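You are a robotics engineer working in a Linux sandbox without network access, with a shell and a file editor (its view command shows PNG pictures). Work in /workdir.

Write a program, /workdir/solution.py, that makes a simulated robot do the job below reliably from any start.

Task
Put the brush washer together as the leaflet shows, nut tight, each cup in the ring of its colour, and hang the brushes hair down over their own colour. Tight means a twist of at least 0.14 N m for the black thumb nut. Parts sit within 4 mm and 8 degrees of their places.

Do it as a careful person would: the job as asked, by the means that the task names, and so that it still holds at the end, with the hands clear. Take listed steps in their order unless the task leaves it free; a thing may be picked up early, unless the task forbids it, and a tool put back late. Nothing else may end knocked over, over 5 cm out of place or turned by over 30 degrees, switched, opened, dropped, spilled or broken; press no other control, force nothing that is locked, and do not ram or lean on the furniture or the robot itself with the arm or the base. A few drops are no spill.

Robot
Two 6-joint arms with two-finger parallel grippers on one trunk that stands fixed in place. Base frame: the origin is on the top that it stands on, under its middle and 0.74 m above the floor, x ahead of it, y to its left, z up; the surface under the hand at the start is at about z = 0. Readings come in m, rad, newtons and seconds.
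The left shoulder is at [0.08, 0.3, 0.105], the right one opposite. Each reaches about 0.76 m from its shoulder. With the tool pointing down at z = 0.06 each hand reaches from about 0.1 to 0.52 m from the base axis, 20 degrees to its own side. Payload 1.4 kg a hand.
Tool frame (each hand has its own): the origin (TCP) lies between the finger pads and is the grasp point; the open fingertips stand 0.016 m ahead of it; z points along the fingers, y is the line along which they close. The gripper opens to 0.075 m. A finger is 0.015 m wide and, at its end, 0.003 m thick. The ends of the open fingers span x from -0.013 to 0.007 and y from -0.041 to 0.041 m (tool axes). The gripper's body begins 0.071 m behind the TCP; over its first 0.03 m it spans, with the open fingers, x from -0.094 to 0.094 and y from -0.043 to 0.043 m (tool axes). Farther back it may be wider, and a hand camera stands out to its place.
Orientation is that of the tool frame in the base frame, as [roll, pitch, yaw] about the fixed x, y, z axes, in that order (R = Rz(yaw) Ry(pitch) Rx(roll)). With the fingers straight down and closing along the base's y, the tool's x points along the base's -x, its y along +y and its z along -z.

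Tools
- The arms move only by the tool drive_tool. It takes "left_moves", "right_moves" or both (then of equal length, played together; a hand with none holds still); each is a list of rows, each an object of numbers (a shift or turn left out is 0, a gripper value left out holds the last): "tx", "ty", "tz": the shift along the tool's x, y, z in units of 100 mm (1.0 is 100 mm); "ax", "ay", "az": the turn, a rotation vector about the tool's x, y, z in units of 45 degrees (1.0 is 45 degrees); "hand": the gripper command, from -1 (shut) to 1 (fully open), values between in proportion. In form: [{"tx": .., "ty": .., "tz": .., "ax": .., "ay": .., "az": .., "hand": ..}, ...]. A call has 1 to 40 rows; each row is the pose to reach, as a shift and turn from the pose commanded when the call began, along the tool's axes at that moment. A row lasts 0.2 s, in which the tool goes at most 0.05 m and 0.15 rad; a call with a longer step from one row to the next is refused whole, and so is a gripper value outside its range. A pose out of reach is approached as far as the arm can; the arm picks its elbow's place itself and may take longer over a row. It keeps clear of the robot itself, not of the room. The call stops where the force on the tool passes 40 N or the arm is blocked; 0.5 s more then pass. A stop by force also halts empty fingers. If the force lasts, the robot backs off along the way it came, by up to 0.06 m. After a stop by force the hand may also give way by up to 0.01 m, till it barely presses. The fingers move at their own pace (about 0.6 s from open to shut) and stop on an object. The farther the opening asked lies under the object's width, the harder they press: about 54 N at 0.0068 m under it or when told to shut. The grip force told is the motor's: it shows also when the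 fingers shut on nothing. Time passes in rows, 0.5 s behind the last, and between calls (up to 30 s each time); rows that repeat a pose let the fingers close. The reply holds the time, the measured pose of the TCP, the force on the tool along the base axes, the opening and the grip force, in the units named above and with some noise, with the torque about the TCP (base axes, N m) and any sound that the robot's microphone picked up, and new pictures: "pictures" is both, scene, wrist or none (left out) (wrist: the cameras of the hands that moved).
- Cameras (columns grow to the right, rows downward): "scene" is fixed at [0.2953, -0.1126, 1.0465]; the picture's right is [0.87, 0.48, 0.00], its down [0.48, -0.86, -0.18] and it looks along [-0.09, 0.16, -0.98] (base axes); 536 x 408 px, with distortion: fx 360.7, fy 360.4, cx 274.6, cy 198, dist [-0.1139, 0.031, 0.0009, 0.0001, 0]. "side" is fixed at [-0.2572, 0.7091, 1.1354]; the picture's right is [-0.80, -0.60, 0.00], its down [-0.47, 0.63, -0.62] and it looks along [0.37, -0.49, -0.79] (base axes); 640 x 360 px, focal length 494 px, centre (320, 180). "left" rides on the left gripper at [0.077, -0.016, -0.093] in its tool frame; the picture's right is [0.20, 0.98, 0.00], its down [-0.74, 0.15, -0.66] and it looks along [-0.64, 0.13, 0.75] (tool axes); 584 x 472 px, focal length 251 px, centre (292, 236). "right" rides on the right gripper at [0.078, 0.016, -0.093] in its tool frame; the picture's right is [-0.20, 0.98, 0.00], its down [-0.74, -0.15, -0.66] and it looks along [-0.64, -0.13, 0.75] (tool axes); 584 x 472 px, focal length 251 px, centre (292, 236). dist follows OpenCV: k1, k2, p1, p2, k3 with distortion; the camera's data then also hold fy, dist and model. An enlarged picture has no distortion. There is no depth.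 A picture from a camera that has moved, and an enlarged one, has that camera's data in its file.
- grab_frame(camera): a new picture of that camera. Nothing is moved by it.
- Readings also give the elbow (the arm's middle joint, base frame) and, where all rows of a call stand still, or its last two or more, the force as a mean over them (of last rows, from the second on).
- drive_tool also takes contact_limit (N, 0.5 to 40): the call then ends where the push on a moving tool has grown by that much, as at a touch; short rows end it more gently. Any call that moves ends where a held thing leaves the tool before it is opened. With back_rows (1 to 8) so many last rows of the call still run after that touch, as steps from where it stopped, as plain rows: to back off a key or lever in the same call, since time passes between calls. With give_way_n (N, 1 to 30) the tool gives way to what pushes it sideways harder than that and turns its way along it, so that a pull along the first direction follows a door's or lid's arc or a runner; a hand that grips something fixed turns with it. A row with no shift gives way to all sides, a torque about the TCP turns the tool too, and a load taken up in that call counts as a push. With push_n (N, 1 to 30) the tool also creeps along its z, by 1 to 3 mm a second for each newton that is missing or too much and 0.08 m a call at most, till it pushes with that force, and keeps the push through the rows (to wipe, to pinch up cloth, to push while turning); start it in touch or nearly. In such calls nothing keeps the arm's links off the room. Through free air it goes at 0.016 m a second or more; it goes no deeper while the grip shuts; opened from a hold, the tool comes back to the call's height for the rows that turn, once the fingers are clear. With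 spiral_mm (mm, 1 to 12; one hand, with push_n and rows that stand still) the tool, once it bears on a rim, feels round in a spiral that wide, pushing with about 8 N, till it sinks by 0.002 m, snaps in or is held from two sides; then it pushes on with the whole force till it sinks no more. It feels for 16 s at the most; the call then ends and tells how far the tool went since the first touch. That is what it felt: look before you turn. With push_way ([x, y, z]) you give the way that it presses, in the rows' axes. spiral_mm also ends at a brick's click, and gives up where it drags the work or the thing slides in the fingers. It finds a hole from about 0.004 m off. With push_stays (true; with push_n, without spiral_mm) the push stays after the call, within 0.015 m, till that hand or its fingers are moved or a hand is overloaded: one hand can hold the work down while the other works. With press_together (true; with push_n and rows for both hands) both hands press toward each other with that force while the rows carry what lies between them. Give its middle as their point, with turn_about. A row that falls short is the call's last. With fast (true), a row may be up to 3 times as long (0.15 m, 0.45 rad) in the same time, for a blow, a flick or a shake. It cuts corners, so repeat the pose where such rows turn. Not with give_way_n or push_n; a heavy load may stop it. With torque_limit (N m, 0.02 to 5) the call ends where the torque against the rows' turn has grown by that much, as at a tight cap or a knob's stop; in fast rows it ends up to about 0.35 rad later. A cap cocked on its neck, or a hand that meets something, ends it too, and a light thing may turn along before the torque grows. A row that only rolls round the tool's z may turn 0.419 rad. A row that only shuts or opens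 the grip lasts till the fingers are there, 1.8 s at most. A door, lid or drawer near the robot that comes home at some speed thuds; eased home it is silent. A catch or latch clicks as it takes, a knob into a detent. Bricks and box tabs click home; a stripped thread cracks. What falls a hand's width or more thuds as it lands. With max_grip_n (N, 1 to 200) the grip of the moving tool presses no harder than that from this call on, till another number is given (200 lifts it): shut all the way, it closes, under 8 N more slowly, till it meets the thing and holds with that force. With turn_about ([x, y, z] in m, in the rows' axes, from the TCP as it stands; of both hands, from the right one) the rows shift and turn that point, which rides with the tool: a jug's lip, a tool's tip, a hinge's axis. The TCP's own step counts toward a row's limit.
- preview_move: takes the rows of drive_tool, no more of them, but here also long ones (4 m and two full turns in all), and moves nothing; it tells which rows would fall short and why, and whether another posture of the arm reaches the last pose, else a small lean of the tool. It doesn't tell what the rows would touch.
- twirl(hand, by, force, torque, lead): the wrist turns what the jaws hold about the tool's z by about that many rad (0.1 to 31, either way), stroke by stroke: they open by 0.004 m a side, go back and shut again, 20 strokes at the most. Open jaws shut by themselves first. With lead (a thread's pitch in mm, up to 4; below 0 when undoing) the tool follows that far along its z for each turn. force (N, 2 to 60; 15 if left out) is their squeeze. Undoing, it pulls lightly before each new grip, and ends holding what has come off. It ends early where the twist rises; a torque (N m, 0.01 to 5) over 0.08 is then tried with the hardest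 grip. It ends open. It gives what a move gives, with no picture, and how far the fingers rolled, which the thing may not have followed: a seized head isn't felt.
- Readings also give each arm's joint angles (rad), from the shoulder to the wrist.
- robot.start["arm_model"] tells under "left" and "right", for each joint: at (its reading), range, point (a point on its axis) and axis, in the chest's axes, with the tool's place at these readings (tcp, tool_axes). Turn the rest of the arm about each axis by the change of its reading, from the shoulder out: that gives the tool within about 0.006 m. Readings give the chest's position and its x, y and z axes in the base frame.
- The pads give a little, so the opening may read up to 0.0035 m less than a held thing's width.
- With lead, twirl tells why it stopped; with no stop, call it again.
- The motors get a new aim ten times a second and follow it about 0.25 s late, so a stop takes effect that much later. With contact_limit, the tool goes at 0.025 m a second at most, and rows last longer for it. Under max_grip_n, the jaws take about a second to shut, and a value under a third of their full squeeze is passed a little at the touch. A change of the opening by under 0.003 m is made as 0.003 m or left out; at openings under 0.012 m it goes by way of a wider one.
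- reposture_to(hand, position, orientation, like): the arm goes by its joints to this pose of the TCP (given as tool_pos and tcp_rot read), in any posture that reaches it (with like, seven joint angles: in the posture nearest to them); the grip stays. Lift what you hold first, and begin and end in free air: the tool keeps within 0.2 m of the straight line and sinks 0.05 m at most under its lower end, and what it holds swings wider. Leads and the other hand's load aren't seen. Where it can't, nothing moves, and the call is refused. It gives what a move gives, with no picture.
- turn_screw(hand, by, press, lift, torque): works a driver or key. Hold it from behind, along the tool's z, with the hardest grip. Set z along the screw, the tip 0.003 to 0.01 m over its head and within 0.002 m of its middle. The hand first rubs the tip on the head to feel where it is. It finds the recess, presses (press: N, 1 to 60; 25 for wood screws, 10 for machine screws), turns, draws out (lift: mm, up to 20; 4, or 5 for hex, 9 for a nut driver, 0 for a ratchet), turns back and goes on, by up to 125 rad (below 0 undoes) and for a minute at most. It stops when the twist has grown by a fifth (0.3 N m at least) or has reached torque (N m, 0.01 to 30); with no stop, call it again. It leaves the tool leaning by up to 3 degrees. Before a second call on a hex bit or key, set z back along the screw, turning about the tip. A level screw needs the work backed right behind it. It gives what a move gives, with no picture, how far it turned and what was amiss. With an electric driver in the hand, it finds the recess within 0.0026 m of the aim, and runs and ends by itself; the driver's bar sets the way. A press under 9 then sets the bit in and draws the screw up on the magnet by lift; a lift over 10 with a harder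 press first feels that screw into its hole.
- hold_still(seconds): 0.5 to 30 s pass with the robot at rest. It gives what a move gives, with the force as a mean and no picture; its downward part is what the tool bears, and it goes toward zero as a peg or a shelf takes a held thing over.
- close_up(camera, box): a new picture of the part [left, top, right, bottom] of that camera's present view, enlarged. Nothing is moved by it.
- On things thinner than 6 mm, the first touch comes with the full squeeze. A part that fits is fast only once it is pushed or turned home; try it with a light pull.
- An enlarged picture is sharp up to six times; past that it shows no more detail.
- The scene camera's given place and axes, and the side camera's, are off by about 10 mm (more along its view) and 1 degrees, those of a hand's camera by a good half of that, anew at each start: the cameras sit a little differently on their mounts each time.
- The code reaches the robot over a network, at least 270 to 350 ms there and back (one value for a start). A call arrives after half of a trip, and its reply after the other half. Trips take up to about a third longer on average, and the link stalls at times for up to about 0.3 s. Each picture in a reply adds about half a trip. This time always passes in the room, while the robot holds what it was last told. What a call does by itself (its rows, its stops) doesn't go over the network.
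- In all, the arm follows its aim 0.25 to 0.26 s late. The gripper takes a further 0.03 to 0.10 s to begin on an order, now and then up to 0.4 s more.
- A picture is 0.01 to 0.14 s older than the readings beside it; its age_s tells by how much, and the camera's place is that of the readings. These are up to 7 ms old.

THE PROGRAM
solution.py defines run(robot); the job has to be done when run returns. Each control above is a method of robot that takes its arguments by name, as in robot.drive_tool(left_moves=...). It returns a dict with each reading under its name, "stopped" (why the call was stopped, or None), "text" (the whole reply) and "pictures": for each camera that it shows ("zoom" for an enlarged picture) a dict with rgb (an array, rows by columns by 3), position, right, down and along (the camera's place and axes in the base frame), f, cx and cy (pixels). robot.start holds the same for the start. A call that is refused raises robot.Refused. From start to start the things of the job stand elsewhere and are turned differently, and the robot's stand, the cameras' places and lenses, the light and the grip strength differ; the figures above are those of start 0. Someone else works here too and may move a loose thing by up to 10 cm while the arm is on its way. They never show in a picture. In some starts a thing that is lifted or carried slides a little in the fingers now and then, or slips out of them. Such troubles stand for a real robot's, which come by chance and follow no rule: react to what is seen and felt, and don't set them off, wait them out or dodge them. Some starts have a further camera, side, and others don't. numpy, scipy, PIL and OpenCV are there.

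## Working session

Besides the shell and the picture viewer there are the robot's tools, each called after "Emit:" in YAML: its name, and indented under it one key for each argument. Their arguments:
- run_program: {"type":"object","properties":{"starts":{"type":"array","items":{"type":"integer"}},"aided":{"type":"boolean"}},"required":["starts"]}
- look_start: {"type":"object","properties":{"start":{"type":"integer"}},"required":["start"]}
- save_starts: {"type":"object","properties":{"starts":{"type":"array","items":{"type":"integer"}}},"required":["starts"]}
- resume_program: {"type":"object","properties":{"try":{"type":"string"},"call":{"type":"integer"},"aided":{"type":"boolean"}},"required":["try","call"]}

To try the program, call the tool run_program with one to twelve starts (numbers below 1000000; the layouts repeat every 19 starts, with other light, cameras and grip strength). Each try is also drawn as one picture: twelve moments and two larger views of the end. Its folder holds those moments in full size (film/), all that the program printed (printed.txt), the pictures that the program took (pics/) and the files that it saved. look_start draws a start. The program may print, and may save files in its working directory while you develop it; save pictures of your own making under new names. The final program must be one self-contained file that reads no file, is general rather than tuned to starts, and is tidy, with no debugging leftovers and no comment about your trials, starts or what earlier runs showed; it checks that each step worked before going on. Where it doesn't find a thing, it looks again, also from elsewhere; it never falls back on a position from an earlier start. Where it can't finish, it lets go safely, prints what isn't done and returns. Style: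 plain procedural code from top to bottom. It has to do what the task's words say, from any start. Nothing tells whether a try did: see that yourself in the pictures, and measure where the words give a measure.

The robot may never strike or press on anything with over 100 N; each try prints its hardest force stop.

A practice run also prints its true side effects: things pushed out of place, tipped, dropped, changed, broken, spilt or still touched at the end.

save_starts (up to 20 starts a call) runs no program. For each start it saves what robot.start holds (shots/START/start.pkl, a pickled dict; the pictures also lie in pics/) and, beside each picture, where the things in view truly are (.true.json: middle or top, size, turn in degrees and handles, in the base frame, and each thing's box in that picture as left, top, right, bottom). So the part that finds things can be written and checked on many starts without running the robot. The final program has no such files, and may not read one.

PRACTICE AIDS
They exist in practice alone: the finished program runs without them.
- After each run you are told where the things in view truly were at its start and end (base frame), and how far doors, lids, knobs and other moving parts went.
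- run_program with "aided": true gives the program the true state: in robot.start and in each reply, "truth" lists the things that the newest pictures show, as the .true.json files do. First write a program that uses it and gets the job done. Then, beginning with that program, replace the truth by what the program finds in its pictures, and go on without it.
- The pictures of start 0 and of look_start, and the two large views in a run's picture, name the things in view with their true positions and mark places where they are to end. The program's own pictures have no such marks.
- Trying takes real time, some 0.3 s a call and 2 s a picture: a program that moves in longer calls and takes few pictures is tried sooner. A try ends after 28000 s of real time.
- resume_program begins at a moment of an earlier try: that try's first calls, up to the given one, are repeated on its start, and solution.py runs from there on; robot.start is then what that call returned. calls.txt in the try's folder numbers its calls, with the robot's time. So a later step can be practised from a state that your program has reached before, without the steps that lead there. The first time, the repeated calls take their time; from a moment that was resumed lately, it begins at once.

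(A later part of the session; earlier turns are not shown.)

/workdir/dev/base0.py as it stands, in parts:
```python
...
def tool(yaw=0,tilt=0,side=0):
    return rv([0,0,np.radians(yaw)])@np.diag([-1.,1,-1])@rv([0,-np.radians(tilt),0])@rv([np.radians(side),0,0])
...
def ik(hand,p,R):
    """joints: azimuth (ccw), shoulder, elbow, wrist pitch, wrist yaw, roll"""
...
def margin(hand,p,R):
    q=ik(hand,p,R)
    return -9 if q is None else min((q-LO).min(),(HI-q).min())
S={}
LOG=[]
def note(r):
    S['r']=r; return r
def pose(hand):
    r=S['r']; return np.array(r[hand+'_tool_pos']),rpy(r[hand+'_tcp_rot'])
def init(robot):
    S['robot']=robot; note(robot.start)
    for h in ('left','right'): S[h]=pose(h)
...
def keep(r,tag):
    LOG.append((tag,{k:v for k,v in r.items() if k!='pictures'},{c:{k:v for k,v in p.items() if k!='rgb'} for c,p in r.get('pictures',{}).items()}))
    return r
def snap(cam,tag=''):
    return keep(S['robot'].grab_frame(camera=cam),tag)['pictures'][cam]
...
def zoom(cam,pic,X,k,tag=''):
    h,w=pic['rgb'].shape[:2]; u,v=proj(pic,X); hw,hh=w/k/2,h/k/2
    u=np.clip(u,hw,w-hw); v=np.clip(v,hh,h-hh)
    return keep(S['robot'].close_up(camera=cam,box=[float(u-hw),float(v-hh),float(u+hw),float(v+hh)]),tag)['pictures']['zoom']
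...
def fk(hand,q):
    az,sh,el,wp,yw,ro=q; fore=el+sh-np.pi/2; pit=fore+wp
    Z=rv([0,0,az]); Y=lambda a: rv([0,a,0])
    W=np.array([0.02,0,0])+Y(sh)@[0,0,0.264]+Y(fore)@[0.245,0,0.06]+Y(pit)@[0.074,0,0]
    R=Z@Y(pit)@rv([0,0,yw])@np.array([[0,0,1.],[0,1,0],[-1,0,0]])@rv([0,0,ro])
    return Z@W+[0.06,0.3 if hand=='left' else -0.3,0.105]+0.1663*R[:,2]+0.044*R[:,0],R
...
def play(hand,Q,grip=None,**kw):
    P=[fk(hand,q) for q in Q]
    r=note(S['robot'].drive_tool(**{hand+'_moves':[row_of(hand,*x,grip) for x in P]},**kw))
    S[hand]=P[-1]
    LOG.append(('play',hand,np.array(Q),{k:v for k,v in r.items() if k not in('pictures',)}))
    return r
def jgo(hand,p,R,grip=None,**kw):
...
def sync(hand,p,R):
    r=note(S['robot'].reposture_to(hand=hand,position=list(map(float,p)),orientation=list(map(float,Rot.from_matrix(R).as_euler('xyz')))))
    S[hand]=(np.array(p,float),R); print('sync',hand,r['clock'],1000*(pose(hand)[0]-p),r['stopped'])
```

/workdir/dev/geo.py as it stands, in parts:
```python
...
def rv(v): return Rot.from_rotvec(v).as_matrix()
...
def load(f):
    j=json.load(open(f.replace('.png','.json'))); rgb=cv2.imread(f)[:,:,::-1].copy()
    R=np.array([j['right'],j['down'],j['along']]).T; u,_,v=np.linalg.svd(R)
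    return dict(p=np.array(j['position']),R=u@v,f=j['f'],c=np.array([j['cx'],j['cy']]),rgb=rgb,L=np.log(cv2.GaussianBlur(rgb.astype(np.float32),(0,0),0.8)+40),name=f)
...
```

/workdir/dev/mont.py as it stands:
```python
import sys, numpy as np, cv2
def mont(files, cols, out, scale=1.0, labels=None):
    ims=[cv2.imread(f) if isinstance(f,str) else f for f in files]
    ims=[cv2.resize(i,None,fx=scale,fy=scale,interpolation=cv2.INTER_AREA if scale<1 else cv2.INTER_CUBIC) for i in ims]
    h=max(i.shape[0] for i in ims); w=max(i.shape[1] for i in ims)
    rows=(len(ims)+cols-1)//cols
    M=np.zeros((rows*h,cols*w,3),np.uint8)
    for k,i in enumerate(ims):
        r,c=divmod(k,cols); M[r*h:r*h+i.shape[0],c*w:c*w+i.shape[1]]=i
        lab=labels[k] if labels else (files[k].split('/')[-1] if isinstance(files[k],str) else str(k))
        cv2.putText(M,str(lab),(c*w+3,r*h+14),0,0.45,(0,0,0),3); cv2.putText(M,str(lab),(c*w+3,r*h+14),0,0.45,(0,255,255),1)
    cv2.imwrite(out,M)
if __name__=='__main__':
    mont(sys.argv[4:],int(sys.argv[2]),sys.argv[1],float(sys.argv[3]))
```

View /workdir/view/a.png

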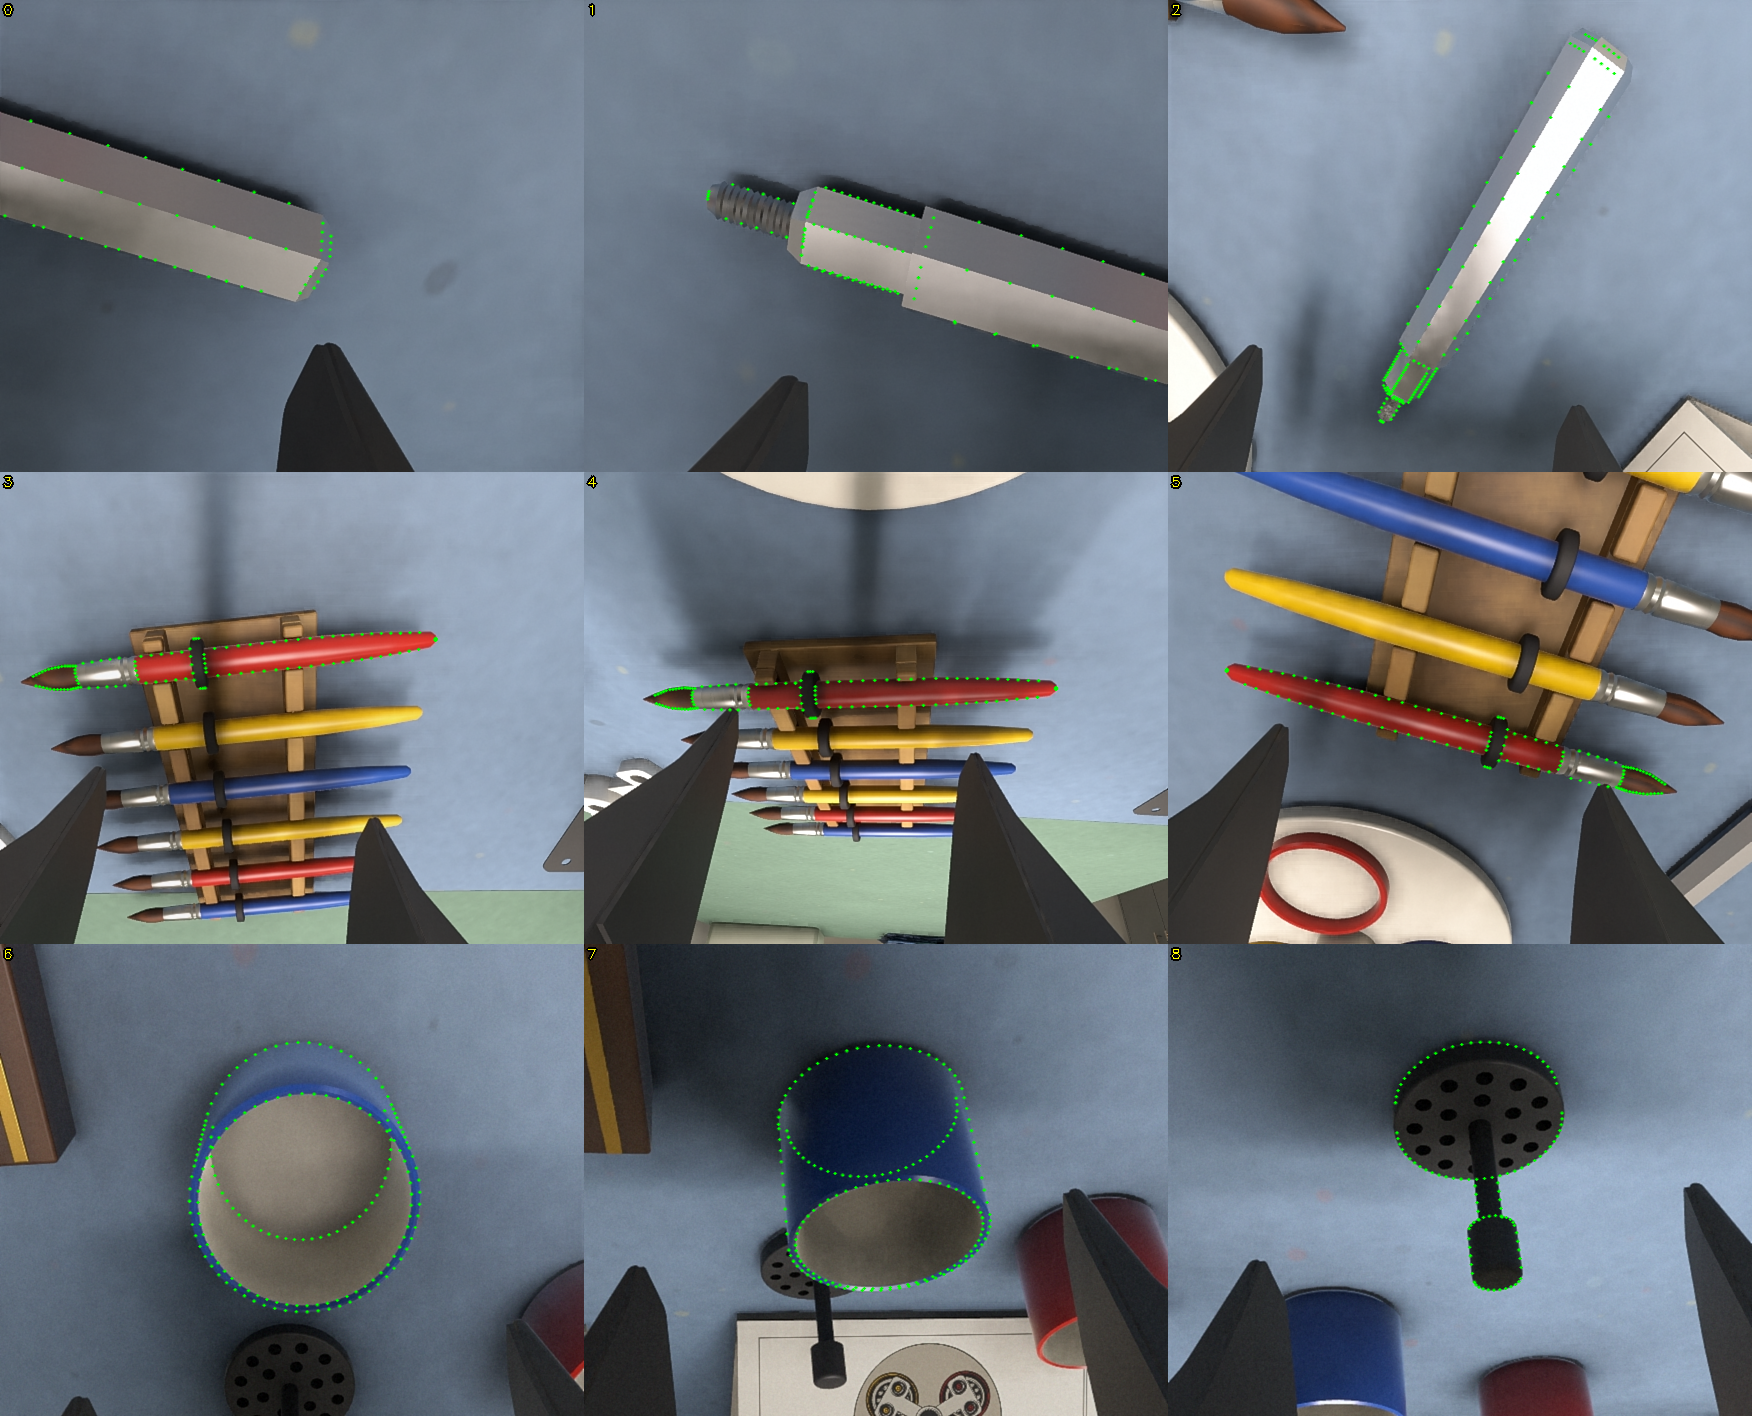

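```bash
cd /workdir
cat > dev/e3.py <<'E'
def run(robot):
    init(robot); A=np.array
    sync('left',[.36,.25,.16],tool(0,10)); sync('right',[.30,-.33,.16],tool(0,10))
    print(robot.preview_move(left_moves=[dict(tx=0.3)])['text'])
    print(robot.preview_move(left_moves=[dict(tx=2.6,tz=1.0)])['text'])
    sc=robot.start['pictures']['scene']
    for g,roll in ((0.02,90),(0.02,0),(0.075,0),(0.075,-90)):
        R=tool(-35,90)@rv([0,0,np.radians(roll)]); p=A([.45,.03,.36])
        jgo('left',p,R,g); note(robot.hold_still(seconds=.5)); zoom('scene',sc,p-0.1*R[:,2],2.6)
    jgo('left',[.36,.25,.16],tool(0,10),0.0)
    # stiffness: press on the table with shut fingers
    for p,R in (([.17,.08,.05],tool(-60,0)),([.17,.07,.05],tool(-60,25))):
        jgo('left',A(p)+[0,0,.08],R); jgo('left',p,R)
        for z in (.03,.024,.02,.016,.012,.008,.004,0,-.005,.008,.016,.03):
            r=play('left',[ik('left',A([p[0],p[1],z]),R)]*3)
            print(z,(1000*(pose('left')[0]-[p[0],p[1],0])).round(1),(1000*(ik('left',*pose('left'))-ik('left',*S['left']))).round(0),r['left_ft_force'],r['left_moment'],r['stopped'])
        for lim in (2,5):
            r=play('left',[ik('left',A([p[0],p[1],z]),R) for z in np.linspace(.028,-.01,10)],contact_limit=lim)
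            print('limit',lim,r['clock'],(1000*(pose('left')[0]-[p[0],p[1],0])).round(1),r['left_ft_force'],r['stopped'],[l for l in r['text'].split('\n') if not l.startswith(('left_','right_','chest'))])
            S['left']=pose('left'); jgo('left',p,R); jgo('left',[p[0],p[1],.03],R)
        jgo('left',A(p)+[0,0,.08],R)
    pickle.dump(LOG,open('log.pkl','wb'))
E
cat dev/base0.py dev/e3.py > solution.py
cat > dev/e4.py <<'E'
def safe(hand,p,R):
    P=p+np.array([[0,0,.016],[-.094,.07,-.07],[-.094,-.07,-.07],[0,.07,-.07],[0,-.07,-.07],[.095,0,-.09],[-.044,0,-.17],[-.11,0,-.2]])@R.T
    sy=.3 if hand=='left' else -.3
    return P[:,2].min()>.09 and (P[:,0]-.4*P[:,2]).max()<.47 and np.hypot(P[:,0],P[:,1]).min()>.13 and np.hypot(P[:,0]-.06,P[:,1]-sy).min()>.17 and margin(hand,p,R)>.1
def run(robot):
    init(robot); A=np.array
    B=A([t for t in robot.start['truth'] if 'base' in t['name']][0]['centre']); LOG.append(('truth',robot.start['truth']))
    home={'left':([.3,.36,.18],tool(0,20)),'right':([.3,-.36,.18],tool(0,20))}
    for h in home: sync(h,*home[h])
    rng=np.random.default_rng(1)
    for h in ('left','right'):
        for g in (0.0,0.03,0.075):
            jgo(h,*home[h],g); note(robot.hold_still(seconds=.5)); pic=snap(h,'finger')
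            if g==0.03: keep(robot.close_up(camera=h,box=[250,160,396,278] if h=='left' else [188,160,334,278]),'fingerzoom')
        n=0
        while n<(9 if h=='left' else 5):
            R=tool(rng.uniform(-180,180),rng.uniform(-70,50),rng.uniform(-25,25))
            cam=A([.077,0,-.093]); d=A([-.40,0,.92])
            p=B-R@(cam+d*rng.uniform(.2,.32))
            if not safe(h,p,R): continue
            q0,q1=ik(h,*S[h]),ik(h,p,R)
            if not all(safe(h,*fk(h,q0+(q1-q0)*s)) for s in np.linspace(0,1,15)): continue
            r=jgo(h,p,R); n+=1
            if 'out of reach' in r['text']: print('CUT'); S[h]=pose(h)
            note(robot.hold_still(seconds=.5)); snap(h,'base')
        sync(h,*home[h])
    pickle.dump(LOG,open('log.pkl','wb'))
E
```

```text
(no output)
```

Emit:
run_program:
  starts: [0]

```text
start 0: the program ran to its end; ended at 88 s after 59 calls; force stops 0; side effects: none; picture: runs/006_start0/film.png
truly, at the start (base frame, m): brush washer base middle [0.306, 0.1, 0.018], turned -93.0 degrees; blue rinsing cup middle [0.41, -0.17, 0.023], turned 78.0 degrees; rinsing grid middle [0.192, -0.039, 0.027], turned -84.0 degrees; blue ringed brush middle [0.305, 0.317, 0.022], turned -83.0 degrees; blue ringed brush middle [0.293, 0.409, 0.022], turned -83.0 degrees; red rinsing cup middle [0.474, -0.075, 0.023], turned -148.0 degrees; rinsing grid middle [0.289, -0.131, 0.027], turned 5.0 degrees; red ringed brush middle [0.312, 0.255, 0.022], turned -83.0 degrees; red ringed brush middle [0.297, 0.378, 0.022], turned -83.0 degrees; yellow rinsing cup middle [0.153, -0.136, 0.023], turned 59.0 degrees; rinsing grid middle [0.487, -0.177, 0.027], turned 164.0 degrees; yellow ringed brush middle [0.308, 0.286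, 0.022], turned -83.0 degrees; yellow ringed brush middle [0.301, 0.348, 0.022], turned -83.0 degrees; hexagonal post middle [0.447, 0.224, 0.008], turned 84.0 degrees; three-armed hanger middle [0.501, 0.397, 0.01], turned -130.0 degrees; black thumb nut middle [0.144, 0.182, 0.008], turned -5.0 degrees
truly, at the end (base frame, m): brush washer base middle [0.338, 0.023, 0.018], turned -95.0 degrees; blue rinsing cup middle [0.41, -0.17, 0.023], turned 78.0 degrees; rinsing grid middle [0.192, -0.039, 0.027], turned -84.0 degrees; blue ringed brush middle [0.305, 0.317, 0.022], turned -83.0 degrees; blue ringed brush middle [0.293, 0.409, 0.022], turned -83.0 degrees; red rinsing cup middle [0.474, -0.075, 0.023], turned -148.0 degrees; rinsing grid middle [0.289, -0.131, 0.027], turned 5.0 degrees; red ringed brush middle [0.312, 0.255, 0.022], turned -83.0 degrees; red ringed brush middle [0.297, 0.378, 0.022], turned -83.0 degrees; yellow rinsing cup middle [0.153, -0.136, 0.023], turned 59.0 degrees; rinsing grid middle [0.487, -0.177, 0.027], turned 164.0 degrees; yellow ringed brush middle [0.308, 0.286, 0.022], turned -83.0 degrees; yellow ringed brush middle [0.301, 0.348, 0.022], turned -83.0 degrees; hexagonal post middle [0.447, 0.224, 0.008], turned 84.0 degrees; three-armed hanger middle [0.501, 0.397, 0.01], turned -130.0 degrees; black thumb nut middle [0.144, 0.182, 0.008], turned -5.0 degrees
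 [-0.1 -1.  24.1] [  4.  -3. -16.  21. -11.   4.] [-0.1, 0.7, 5.6] [0.01, 0.0, -0.01] None
0.016 [-0.6 -1.2 23.9] [  2. -12. -26.  38. -11.   4.] [0.0, 2.7, 8.4] [0.09, 0.06, -0.02] None
0.012 [-0.1 -1.  23.7] [  4. -20. -36.  57. -11.   4.] [-1.1, 3.1, 12.5] [0.14, 0.07, 0.0] None
0.008 [-0.4 -0.8 23.4] [  3. -32. -44.  74. -10.   2.] [-2.1, 4.2, 17.1] [0.18, 0.09, 0.02] None
0.004 [-0.4 -0.8 23.1] [  3. -40. -53.  92. -10.   2.] [-2.8, 5.4, 20.9] [0.22, 0.08, -0.01] None
0 [-0.7 -0.1 21. ] [  3. -48. -57. 106. -10.   2.] [-4.0, 6.0, 24.4] [0.23, 0.12, 0.03] None
-0.005 [-0.9  0.3 20.3] [  3. -60. -68. 131.  -9.   0.] [-3.5, 7.7, 28.7] [0.27, 0.13, 0.02] None
0.008 [-0.4 -0.9 23.3] [  3. -36. -38.  67.  -9.   2.] [-3.8, 6.0, 17.7] [0.15, 0.08, -0.02] None
0.016 [-0.3 -0.9 23.7] [  3. -19. -17.  29.  -9.   2.] [-1.4, 4.0, 8.7] [0.09, 0.01, -0.02] None
0.03 [-1.9  2.9 26.4] [  4.   6.   7.   3. -10.   3.] [-0.4, 1.4, -0.5] [-0.03, -0.02, 0.02] None
limit 2 80.8 [ 0.4 -1.8 24.3] [-0.6, -0.4, 0.4] stopped in row 5 (left hand): the force on the tool changed by as much as was asked; the commanded pose now lies on the row's line, as far along as the tool got ['clock: 80.8', "left joints allow a turn about the tool's z of: [2.269, -2.094]", "stopped in row 5 (left hand): the force on the tool changed by as much as was asked; the commanded pose now lies on the row's line, as far along as the tool got"]
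81.8 left cmd [0.17 0.07 0.05] err mm [-1.8  3.7 -4.9] q err mrad [ 2.  7. 12.  1. -4.  5.] dq [-1. -1. -1.  1.  1. -1.] None
82.8 left cmd [0.17 0.07 0.03] err mm [0.1 0.7 3.2] q err mrad [ 1. -8. -8. 17.  1.  3.] dq [ 0.  1.  1. -1.  1.  1.] None
limit 5 84.7 [ 0.   0.8 24.2] [1.1, -0.4, 0.4] stopped in row 5 (left hand): the force on the tool changed by as much as was asked; the commanded pose now lies on the row's line, as far along as the tool got ['clock: 84.7', "left joints allow a turn about the tool's z of: [2.269, -2.094]", "stopped in row 5 (left hand): the force on the tool changed by as much as was asked; the commanded pose now lies on the row's line, as far along as the tool got"]
85.7 left cmd [0.17 0.07 0.05] err mm [-1.2  2.6 -4.7] q err mrad [-1.  5. 12. -4. -1.  3.] dq [-1. -1. -1.  1. -1. -1.] None
86.7 left cmd [0.17 0.07 0.03] err mm [-0.1 -0.8  2.6] q err mrad [-1. -7. -5.  6. -1.  1.] dq [ 0.  1.  1. -1.  1.  1.] None
88.1 left cmd [0.17 0.07 0.13] err mm [-1.8  1.4 -5.1] q err mrad [-3.  5. 13. -4. -2.  1.] dq [ 0. -1. -1.  1. -1.  1.] None
```

```bash
cd /workdir; cut -c1-420 runs/006*/printed.txt | grep -v -E '^(left_|right_|chest)' | head -38; python3 dev/mont.py view/a.png 2 1.5 runs/006*/pics/*zoom.png; cat dev/base0.py dev/e4.py > solution.py
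```

```text
sync left 1.1 [ 0.6 -0.2  2. ] None
sync right 2.6 [ 0.2 -0.1  1. ] None
every row is in reach
left hand would fall short: row 1 (row 1: the arm would meet the robot's body; short by 0.037 m and 0.0 rad; no clear posture reaches the last pose from here; it does with the tool turned by [0.0, 0.524, 0.0] rad about the base axes)
8.2 left cmd [0.45 0.03 0.36] err mm [ 3.1 -0.2 -4.3] q err mrad [ 7.  8. -8. 15. -7. -9.] dq [-1. -1.  1. -1.  1.  1.] None
13.6 left cmd [0.45 0.03 0.36] err mm [ 2.  -1.2 -7. ] q err mrad [ 1.  9.  9. -5. -3.  7.] dq [ 1. -1. -1.  1. -1. -1.] None
16.8 left cmd [0.45 0.03 0.36] err mm [ 1.5 -1.4 -6.6] q err mrad [-1.  9.  6.  0. -1.  5.] dq [ 1.  1. -1.  1. -1.  1.] None
22.0 left cmd [0.45 0.03 0.36] err mm [-0.2 -1.3  1.7] q err mrad [-5.  1. -9. 10.  7.  5.] dq [ 1.  1.  1. -1. -1. -1.] None
27.6 left cmd [0.36 0.25 0.16] err mm [-1.5 -2.4  1. ] q err mrad [-4. -7.  5. -2. -6. -7.] dq [ 1.  1. -1.  1.  1.  1.] None
30.4 left cmd [0.17 0.08 0.13] err mm [ 2.5 -1.4 -1.7] q err mrad [ 5. 13. -5. -3.  2. -1.] dq [-1. -1.  1.  1. -1.  1.] None
31.8 left cmd [0.17 0.08 0.05] err mm [0.3 0.  2.7] q err mrad [  0. -10.  -4.   5.   2.  -3.] dq [ 1.  1.  1. -1.  1.  1.] None
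0.03 [-0.2  0.2 32.9] [ -1. -10.  -2.   7.   2.  -4.] [-0.5, 0.5, 1.2] [0.01, 0.0, 0.02] None
0.024 [ 0.3 -0.2 26.9] [ 0. -8. -4.  7.  2. -4.] [0.8, 0.2, -0.1] [0.01, -0.02, 0.03] None
0.02 [ 0.9 -0.7 22.6] [ 1. -5. -6.  6.  2. -2.] [-0.5, 0.8, 0.3] [0.01, -0.01, -0.01] None
0.016 [ 1.1 -1.  18.6] [ 1. -4. -8.  7.  2. -1.] [0.5, 0.6, 1.6] [0.04, 0.01, 0.01] None
0.012 [ 1.9 -1.6 17.2] [  2.  -5. -17.  18.   2.   1.] [0.0, -1.2, 4.9] [-0.02, -0.03, 0.0] None
0.008 [ 1.6 -2.  17. ] [  1. -13. -25.  32.   2.  -1.] [-0.3, -1.1, 7.7] [0.01, 0.01, 0.02] None
0.004 [ 1.2 -2.1 16.6] [ -1. -20. -33.  46.   2.  -0.] [0.7, -0.6, 9.0] [-0.01, -0.02, 0.02] None
0 [ 1.3 -2.  16.4] [ -0. -28. -41.  62.   2.  -2.] [1.5, -2.5, 12.8] [0.0, -0.04, 0.03] None
-0.005 [ 1.5 -2.1 16. ] [  0. -37. -51.  81.   2.  -1.] [-0.2, -1.5, 18.6] [0.0, 0.0, 0.04] None
0.008 [ 1.7 -1.9 17. ] [  1. -14. -25.  32.   2.  -0.] [1.6, -1.7, 7.0] [-0.05, 0.0, 0.02] None
0.016 [ 1.5 -1.3 17.3] [ 2. -0. -6.  2.  2.  0.] [0.3, 0.6, 1.8] [-0.01, -0.03, 0.01] None
0.03 [-0.7  2.6 24.5] [ 1. 19.  6. -4.  3. -1.] [-1.2, 0.7, -0.7] [-0.02, -0.02, -0.05] None
limit 2 51.0 [ 1.8 -2.  17.4] [0.4, -0.2, 1.5] stopped in row 6 (left hand): the force on the tool changed by as much as was asked; the commanded pose now lies on the row's line, as far along as the tool got ['clock: 51.0', "left joints allow a turn about the tool's z of: [2.269, -2.094]", "stopped in row 6 (left hand): the force on the tool changed by as much as was asked; the commanded pose now lies on the row's li
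52.0 left cmd [0.17 0.08 0.05] err mm [-3.2  5.1 -2.9] q err mrad [ 0. -5. 21. -1. -2. -0.] dq [-1. -1. -1.  1. -1.  1.] None
53.1 left cmd [0.17 0.08 0.03] err mm [-1.2  2.2  3.4] q err mrad [  2. -22.   9.   2.  -2.  -0.] dq [ 1.  1.  1. -1. -1.  1.] None
limit 5 55.2 [-1.3  2.2 17.3] [0.1, 0.1, 0.6] stopped in row 6 (left hand): the force on the tool changed by as much as was asked; the commanded pose now lies on the row's line, as far along as the tool got ['clock: 55.2', "left joints allow a turn about the tool's z of: [2.269, -2.094]", "stopped in row 6 (left hand): the force on the tool changed by as much as was asked; the commanded pose now lies on the row's lin
56.2 left cmd [0.17 0.08 0.05] err mm [ 0.2  2.1 -3.6] q err mrad [ 4. 16.  0.  3.  0.  9.] dq [-1. -1. -1.  1.  1.  1.] None
57.2 left cmd [0.17 0.08 0.03] err mm [ 1.6 -2.   3.3] q err mrad [  2.  -1. -12.   6.  -2.   7.] dq [ 1.  1.  1. -1. -1.  1.] None
58.7 left cmd [0.17 0.08 0.13] err mm [ 0.7  0.2 -3.7] q err mrad [ 2. 17. -1.  2. -2.  9.] dq [ 1. -1. -1.  1. -1.  1.] None
60.3 left cmd [0.17 0.07 0.13] err mm [ 1.1 -1.   0.9] q err mrad [  8.  16. -17.  13. -13.  10.] dq [-1. -1.  1. -1.  1. -1.] None
61.7 left cmd [0.17 0.07 0.05] err mm [-0.4  0.1  2.8] q err mrad [  6.  -4.  -9.  14. -11.   5.] dq [ 0.  1.  1. -1. -1.  1.] None
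0.03 [-0.5 -0.7 32.9] [  4.  -1. -12.  16. -11.   5.] [0.4, 0.2, 1.0] [0.02, 0.02, -0.02] None
0.024 [-1.  -0.8 25.7] [  1.   0.  -8.  11. -10.   3.] [0.7, -0.8, 0.9] [0.05, 0.0, -0.03] None
0.02 [-0.1 -1.  24.1] [  4.  -3. -16.  21. -11.   4.] [-0.1, 0.7, 5.6] [0.01, 0.0, -0.01] None
0.016 [-0.6 -1.2 23.9] [  2. -12. -26.  38. -11.   4.] [0.0, 2.7, 8.4] [0.09, 0.06, -0.02] None
0.012 [-0.1 -1.  23.7] [  4. -20. -36.  57. -11.   4.] [-1.1, 3.1, 12.5] [0.14, 0.07, 0.0] None
0.008 [-0.4 -0.8 23.4] [  3. -32. -44.  74. -10.   2.] [-2.1, 4.2, 17.1] [0.18, 0.09, 0.02] None
```

View /workdir/view/a.png

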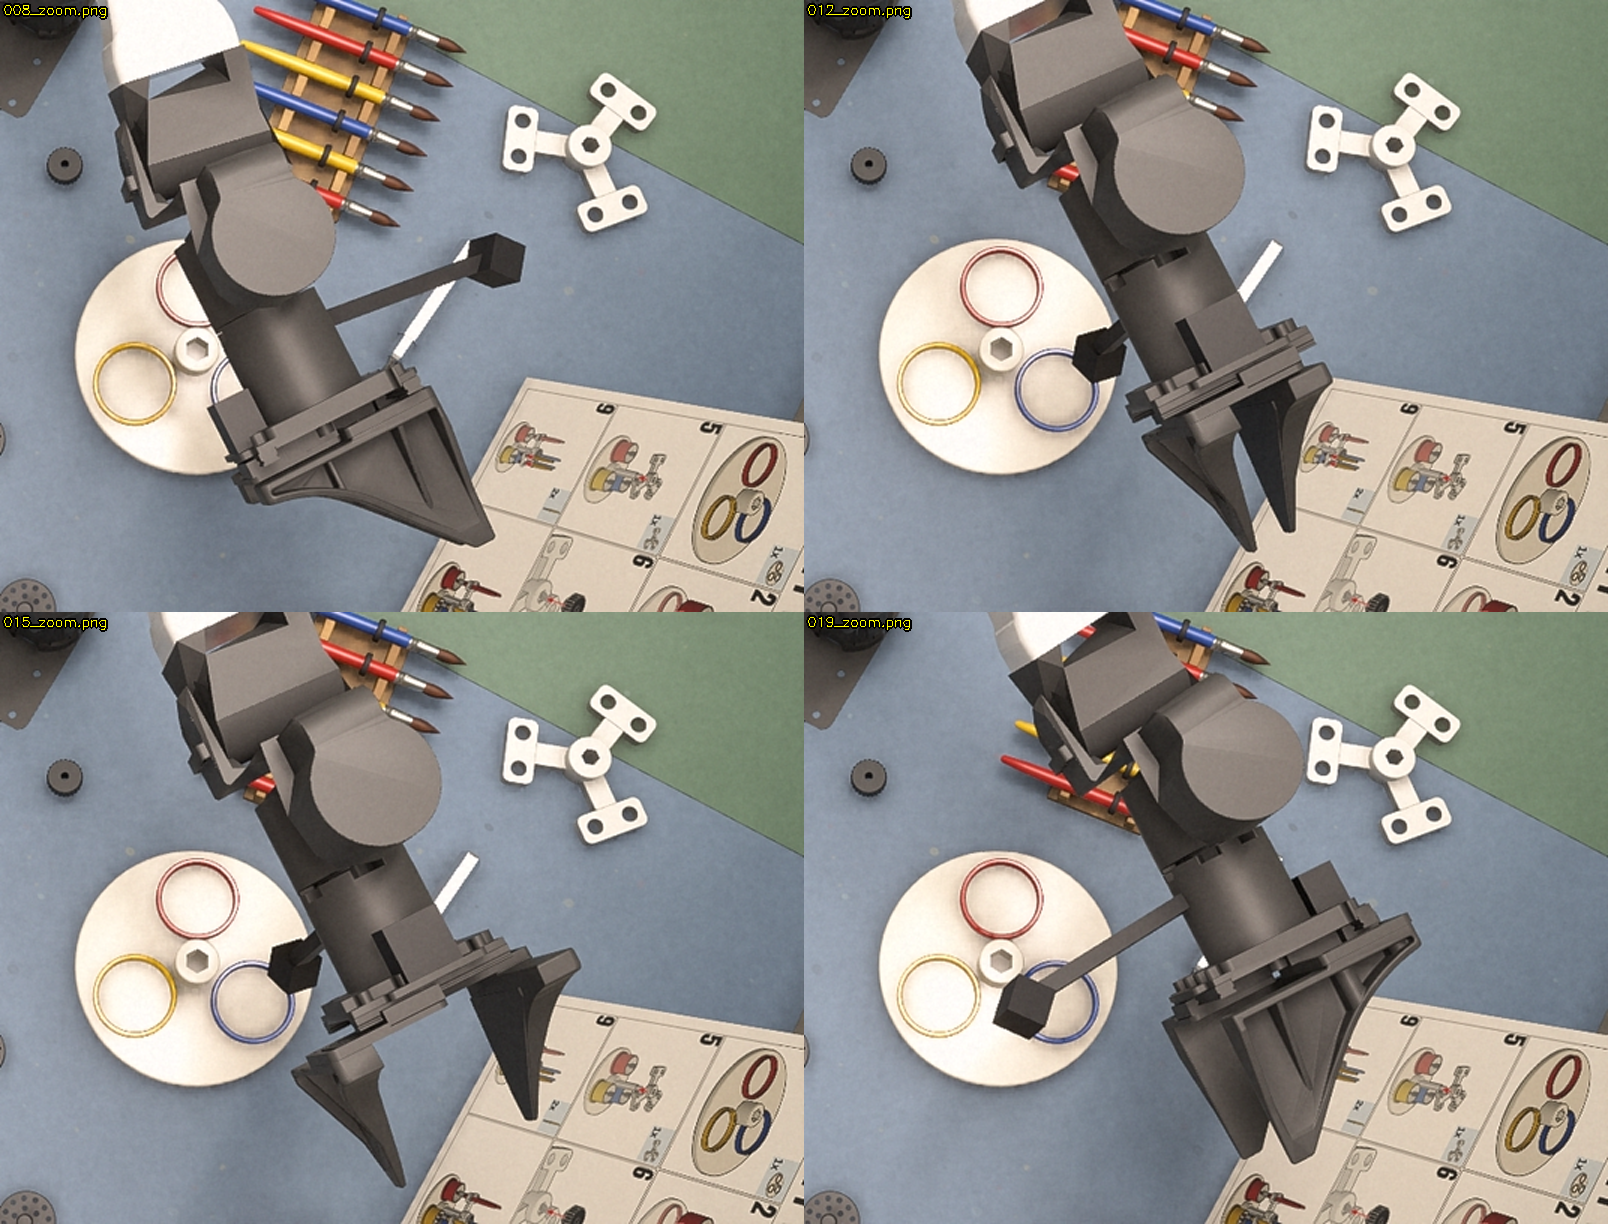

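Emit:
run_program:
  starts: [1,2,3,5,7,12]
  aided: true

```text
start 1: the simulator could not run this start; take another

start 2: the simulator could not run this start; take another

start 3: the simulator could not run this start; take another

start 5: the simulator could not run this start; take another

start 7: the simulator could not run this start; take another

start 12: the simulator could not run this start; take another
```

```bash
cd /workdir; ls runs; grep -c CUT runs/0{07,08,09,10,11,12}*/printed.txt
```

```text
002_start0
003_start0
004_start0
005_start0
006_start0
007_start1
007_start12
007_start2
007_start3
007_start5
007_start7
runs/007_start1/printed.txt:0
runs/007_start12/printed.txt:0
runs/007_start2/printed.txt:0
runs/007_start3/printed.txt:0
runs/007_start5/printed.txt:0
runs/007_start7/printed.txt:0grep: runs/008*/printed.txt: No such file or directory
grep: runs/009*/printed.txt: No such file or directory
grep: runs/010*/printed.txt: No such file or directory
grep: runs/011*/printed.txt: No such file or directory
grep: runs/012*/printed.txt: No such file or directory
```

```bash
cd /workdir; ls -la runs/007_start1 runs/007_start1/pics | head -40; cat runs/007_start1/printed.txt | tail -5; cat runs/007_start1/calls.txt | tail -3; ps aux --sort=-%cpu | head -8; timeout 60 python3 - <<'E'
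exec(open('/workdir/solution.py').read())
for h,p in (('left',[.3,.36,.18]),('right',[.3,-.36,.18])):
    print(h,'home safe?',safe(h,np.array(p),tool(0,20)))
E
```

```text
runs/007_start1:
total 28
drwxr-xr-x  4 agent agent 4096 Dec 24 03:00 .
drwxr-xr-x 13 agent agent 4096 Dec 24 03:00 ..
drwxr-xr-x  2 agent agent 4096 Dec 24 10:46 .link
drwxr-xr-x  2 agent agent 4096 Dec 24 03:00 pics
-rw-r--r--  1 agent agent  437 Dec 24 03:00 printed.txt
-rw-r--r--  1 agent agent 6958 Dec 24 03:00 solution.py

runs/007_start1/pics:
total 2652
drwxr-xr-x 2 agent agent   4096 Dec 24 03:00 .
drwxr-xr-x 4 agent agent   4096 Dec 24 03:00 ..
-rw-r--r-- 1 agent agent    199 Jan  1  1970 000_left.json
-rw-r--r-- 1 agent agent 342871 Jan  1  1970 000_left.png
-rw-r--r-- 1 agent agent    198 Jan  1  1970 000_right.json
-rw-r--r-- 1 agent agent 353955 Jan  1  1970 000_right.png
-rw-r--r-- 1 agent agent    274 Jan  1  1970 000_scene.json
-rw-r--r-- 1 agent agent 314975 Jan  1  1970 000_scene.png
-rw-r--r-- 1 agent agent    200 Jan  1  1970 000_side.json
-rw-r--r-- 1 agent agent 354720 Jan  1  1970 000_side.png
-rw-r--r-- 1 agent agent    199 Jan  1  1970 006_left.json
-rw-r--r-- 1 agent agent 336370 Jan  1  1970 006_left.png
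-rw-r--r-- 1 agent agent    198 Jan  1  1970 009_left.json
-rw-r--r-- 1 agent agent 338063 Jan  1  1970 009_left.png
-rw-r--r-- 1 agent agent    199 Jan  1  1970 010_zoom.json
-rw-r--r-- 1 agent agent 283983 Jan  1  1970 010_zoom.png
-rw-r--r-- 1 agent agent    198 Jan  1  1970 014_left.json
-rw-r--r-- 1 agent agent 335706 Jan  1  1970 014_left.png
sync left 1.3 [-0.8  0.1  0.5] None
sync right 2.8 [-0.7 -0.3  1.1] None
4.3 left cmd [0.3  0.36 0.18] err mm [0.6 0.1 0.8] q err mrad [-4.  5. -6.  4.  5. -2.] dq [0. 0. 0. 0. 0. 0.] None
7.5 left cmd [0.3  0.36 0.18] err mm [0.7 0.3 0. ] q err mrad [-1.  5. -5.  1.  2. -2.] dq [ 0.  0.  1. -1. -1. -1.] None
11.4 left cmd [0.3  0.36 0.18] err mm [ 0.7  0.  -0.2] q err mrad [-3.  5. -5.  1.  3. -0.] dq [ 0.  0.  1. -1. -1. -1.] None
USER       PID %CPU %MEM    VSZ   RSS TTY      STAT START   TIME COMMAND
root         1  0.3  0.3  65252 12836 ?        S<Ll 02:34   1:44 /process_api --firecracker-init --addr 0.0.0.0:2024 --max-ws-buffer-size 32768 --block-local-connections --log-vsock-port 5002 --control-vsock-port 5001 --listen-vsock-port 2024 --tcp-readiness-only --auth-required
root      1519  0.1  0.0      0     0 ?        I    10:46   0:00 [kdamond.0]
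root      1449  0.1  0.0      0     0 ?        I    10:46   0:00 [kworker/0:0-virtio_vsock]
root      1448  0.0  0.0      0     0 ?        I    10:46   0:00 [kworker/1:2-cgroup_pidlist_destroy]
root        11  0.0  0.0      0     0 ?        I    02:34   0:02 [kworker/0:1-events]
root      1447  0.0  0.0      0     0 ?        I    06:22   0:00 [kworker/1:1-virtio_vsock]
left home safe? False
right home safe? Falsecat: runs/007_start1/calls.txt: No such file or directory
```

```bash
cd /workdir
cat > dev/dog.py <<'E'
import signal as _signal, os as _os
def _watchdog(*a):
    print('WATCHDOG', flush=True); _os._exit(3)
_signal.signal(_signal.SIGALRM, _watchdog); _signal.alarm(WATCH)
E
python3 - <<'E'
s=open('/workdir/dev/e4.py').read()
s=s.replace("home={'left':([.3,.36,.18],tool(0,20)),'right':([.3,-.36,.18],tool(0,20))}","home={'left':([.36,.3,.2],tool(0,20)),'right':([.36,-.3,.2],tool(0,20))}")
s=s.replace("        while n<(9 if h=='left' else 5):\n","        for _ in range(3000):\n            if n>=(10 if h=='left' else 5): break\n").replace("np.linspace(0,1,15)","np.linspace(0,1,12)[2:]")
open('/workdir/dev/e4.py','w').write(s)
E
(echo "WATCH=420"; cat dev/dog.py dev/base0.py dev/e4.py) > solution.py
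cat > dev/mock.py <<'E'
import sys,json,pickle
exec(open('/workdir/solution.py').read())
class M:
    def __init__(s,i):
        s.start=pickle.load(open(f'/workdir/shots/{i}/start.pkl','rb')); s.start['truth']=json.load(open(f'/workdir/shots/{i}/pics/000_scene.true.json'))['things']; s.n=0
    def __getattr__(s,k):
        def f(**kw): s.n+=1; return s.start
        return f
m=M(int(sys.argv[1])); run(m); print('calls',m.n)
E
cd /tmp; for i in 1 7; do ( time timeout 100 python3 /workdir/dev/mock.py $i | cut -c1-50 | tail -n 30 | tr '\n' '|' ) 2>&1 | grep -v -E '^(user|sys|$)'; done
```

```text
sync left 0.0 [ 37.1  -4.  -90. ] None|sync right 0.0 [ 38.3   3.7 -79.8] None|0.0 left cmd [0.36 0.3  0.2 ] err mm [ 37.1  -4.  |0.0 left cmd [0.36 0.3  0.2 ] err mm [ 37.1  -4.  |0.0 left cmd [0.36 0.3  0.2 ] err mm [ 37.1  -4.  |0.0 left cmd [0.3058 0.1465 0.111 ] err mm [ 91.3 |0.0 left cmd [0.268  0.1171 0.1202] err mm [129.1 |0.0 left cmd [0.2972 0.1414 0.1151] err mm [ 99.9 |0.0 left cmd [0.2732 0.135  0.13  ] err mm [123.9 |0.0 left cmd [0.2809 0.1078 0.1124] err mm [116.2 |0.0 left cmd [0.2973 0.0971 0.1237] err mm [ 99.8 |0.0 left cmd [0.308  0.165  0.1314] err mm [ 89.1 |0.0 left cmd [0.3115 0.2061 0.1412] err mm [ 85.6 |0.0 left cmd [0.2408 0.1116 0.1594] err mm [156.3 |0.0 left cmd [0.3174 0.1663 0.1057] err mm [ 79.7 |sync left 0.0 [ 37.1  -4.  -90. ] None|0.0 right cmd [ 0.36 -0.3   0.2 ] err mm [ 38.3   |0.0 right cmd [ 0.36 -0.3   0.2 ] err mm [ 38.3   |0.0 right cmd [ 0.36 -0.3   0.2 ] err mm [ 38.3   |0.0 right cmd [ 0.3067 -0.0465  0.1411] err mm [  |0.0 right cmd [0.3167 0.0473 0.1074] err mm [  81.|0.0 right cmd [0.2819 0.066  0.1409] err mm [ 116.|0.0 right cmd [0.302  0.0075 0.1443] err mm [  96.|0.0 right cmd [0.2884 0.039  0.1352] err mm [ 109.|sync right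 0.0 [ 38.3   3.7 -79.8] None|calls 69|
real	0m0.948s
sync left 0.0 [ 32.8  -3.9 -84.1] None|sync right 0.0 [ 37.7   4.  -79.4] None|0.0 left cmd [0.36 0.3  0.2 ] err mm [ 32.8  -3.9 |0.0 left cmd [0.36 0.3  0.2 ] err mm [ 32.8  -3.9 |0.0 left cmd [0.36 0.3  0.2 ] err mm [ 32.8  -3.9 |0.0 left cmd [0.27   0.1395 0.1106] err mm [122.8 |0.0 left cmd [0.3162 0.1757 0.1108] err mm [ 76.6 |0.0 left cmd [0.3432 0.2142 0.1387] err mm [ 49.6 |0.0 left cmd [0.3122 0.2502 0.1595] err mm [ 80.6 |0.0 left cmd [0.3516 0.2382 0.1208] err mm [41.2 5|0.0 left cmd [0.3258 0.2393 0.1106] err mm [67.  5|0.0 left cmd [0.3332 0.2415 0.1127] err mm [59.6 5|0.0 left cmd [0.322  0.258  0.1615] err mm [ 70.8 |0.0 left cmd [0.306  0.2351 0.1721] err mm [ 86.8 |0.0 left cmd [0.2394 0.1216 0.1434] err mm [153.4 |sync left 0.0 [ 32.8  -3.9 -84.1] None|0.0 right cmd [ 0.36 -0.3   0.2 ] err mm [ 37.7   |0.0 right cmd [ 0.36 -0.3   0.2 ] err mm [ 37.7   |0.0 right cmd [ 0.36 -0.3   0.2 ] err mm [ 37.7   |0.0 right cmd [0.2711 0.1117 0.1571] err mm [ 126.|0.0 right cmd [0.232  0.1208 0.1283] err mm [ 165.|0.0 right cmd [0.2394 0.1808 0.1185] err mm [ 158.|0.0 right cmd [0.3082 0.0735 0.1439] err mm [  89.|0.0 right cmd [0.2301 0.1371 0.1022] err mm [ 167.|sync right 0.0 [ 37.7   4.  -79.4] None|calls 69|
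real	0m0.804s
```

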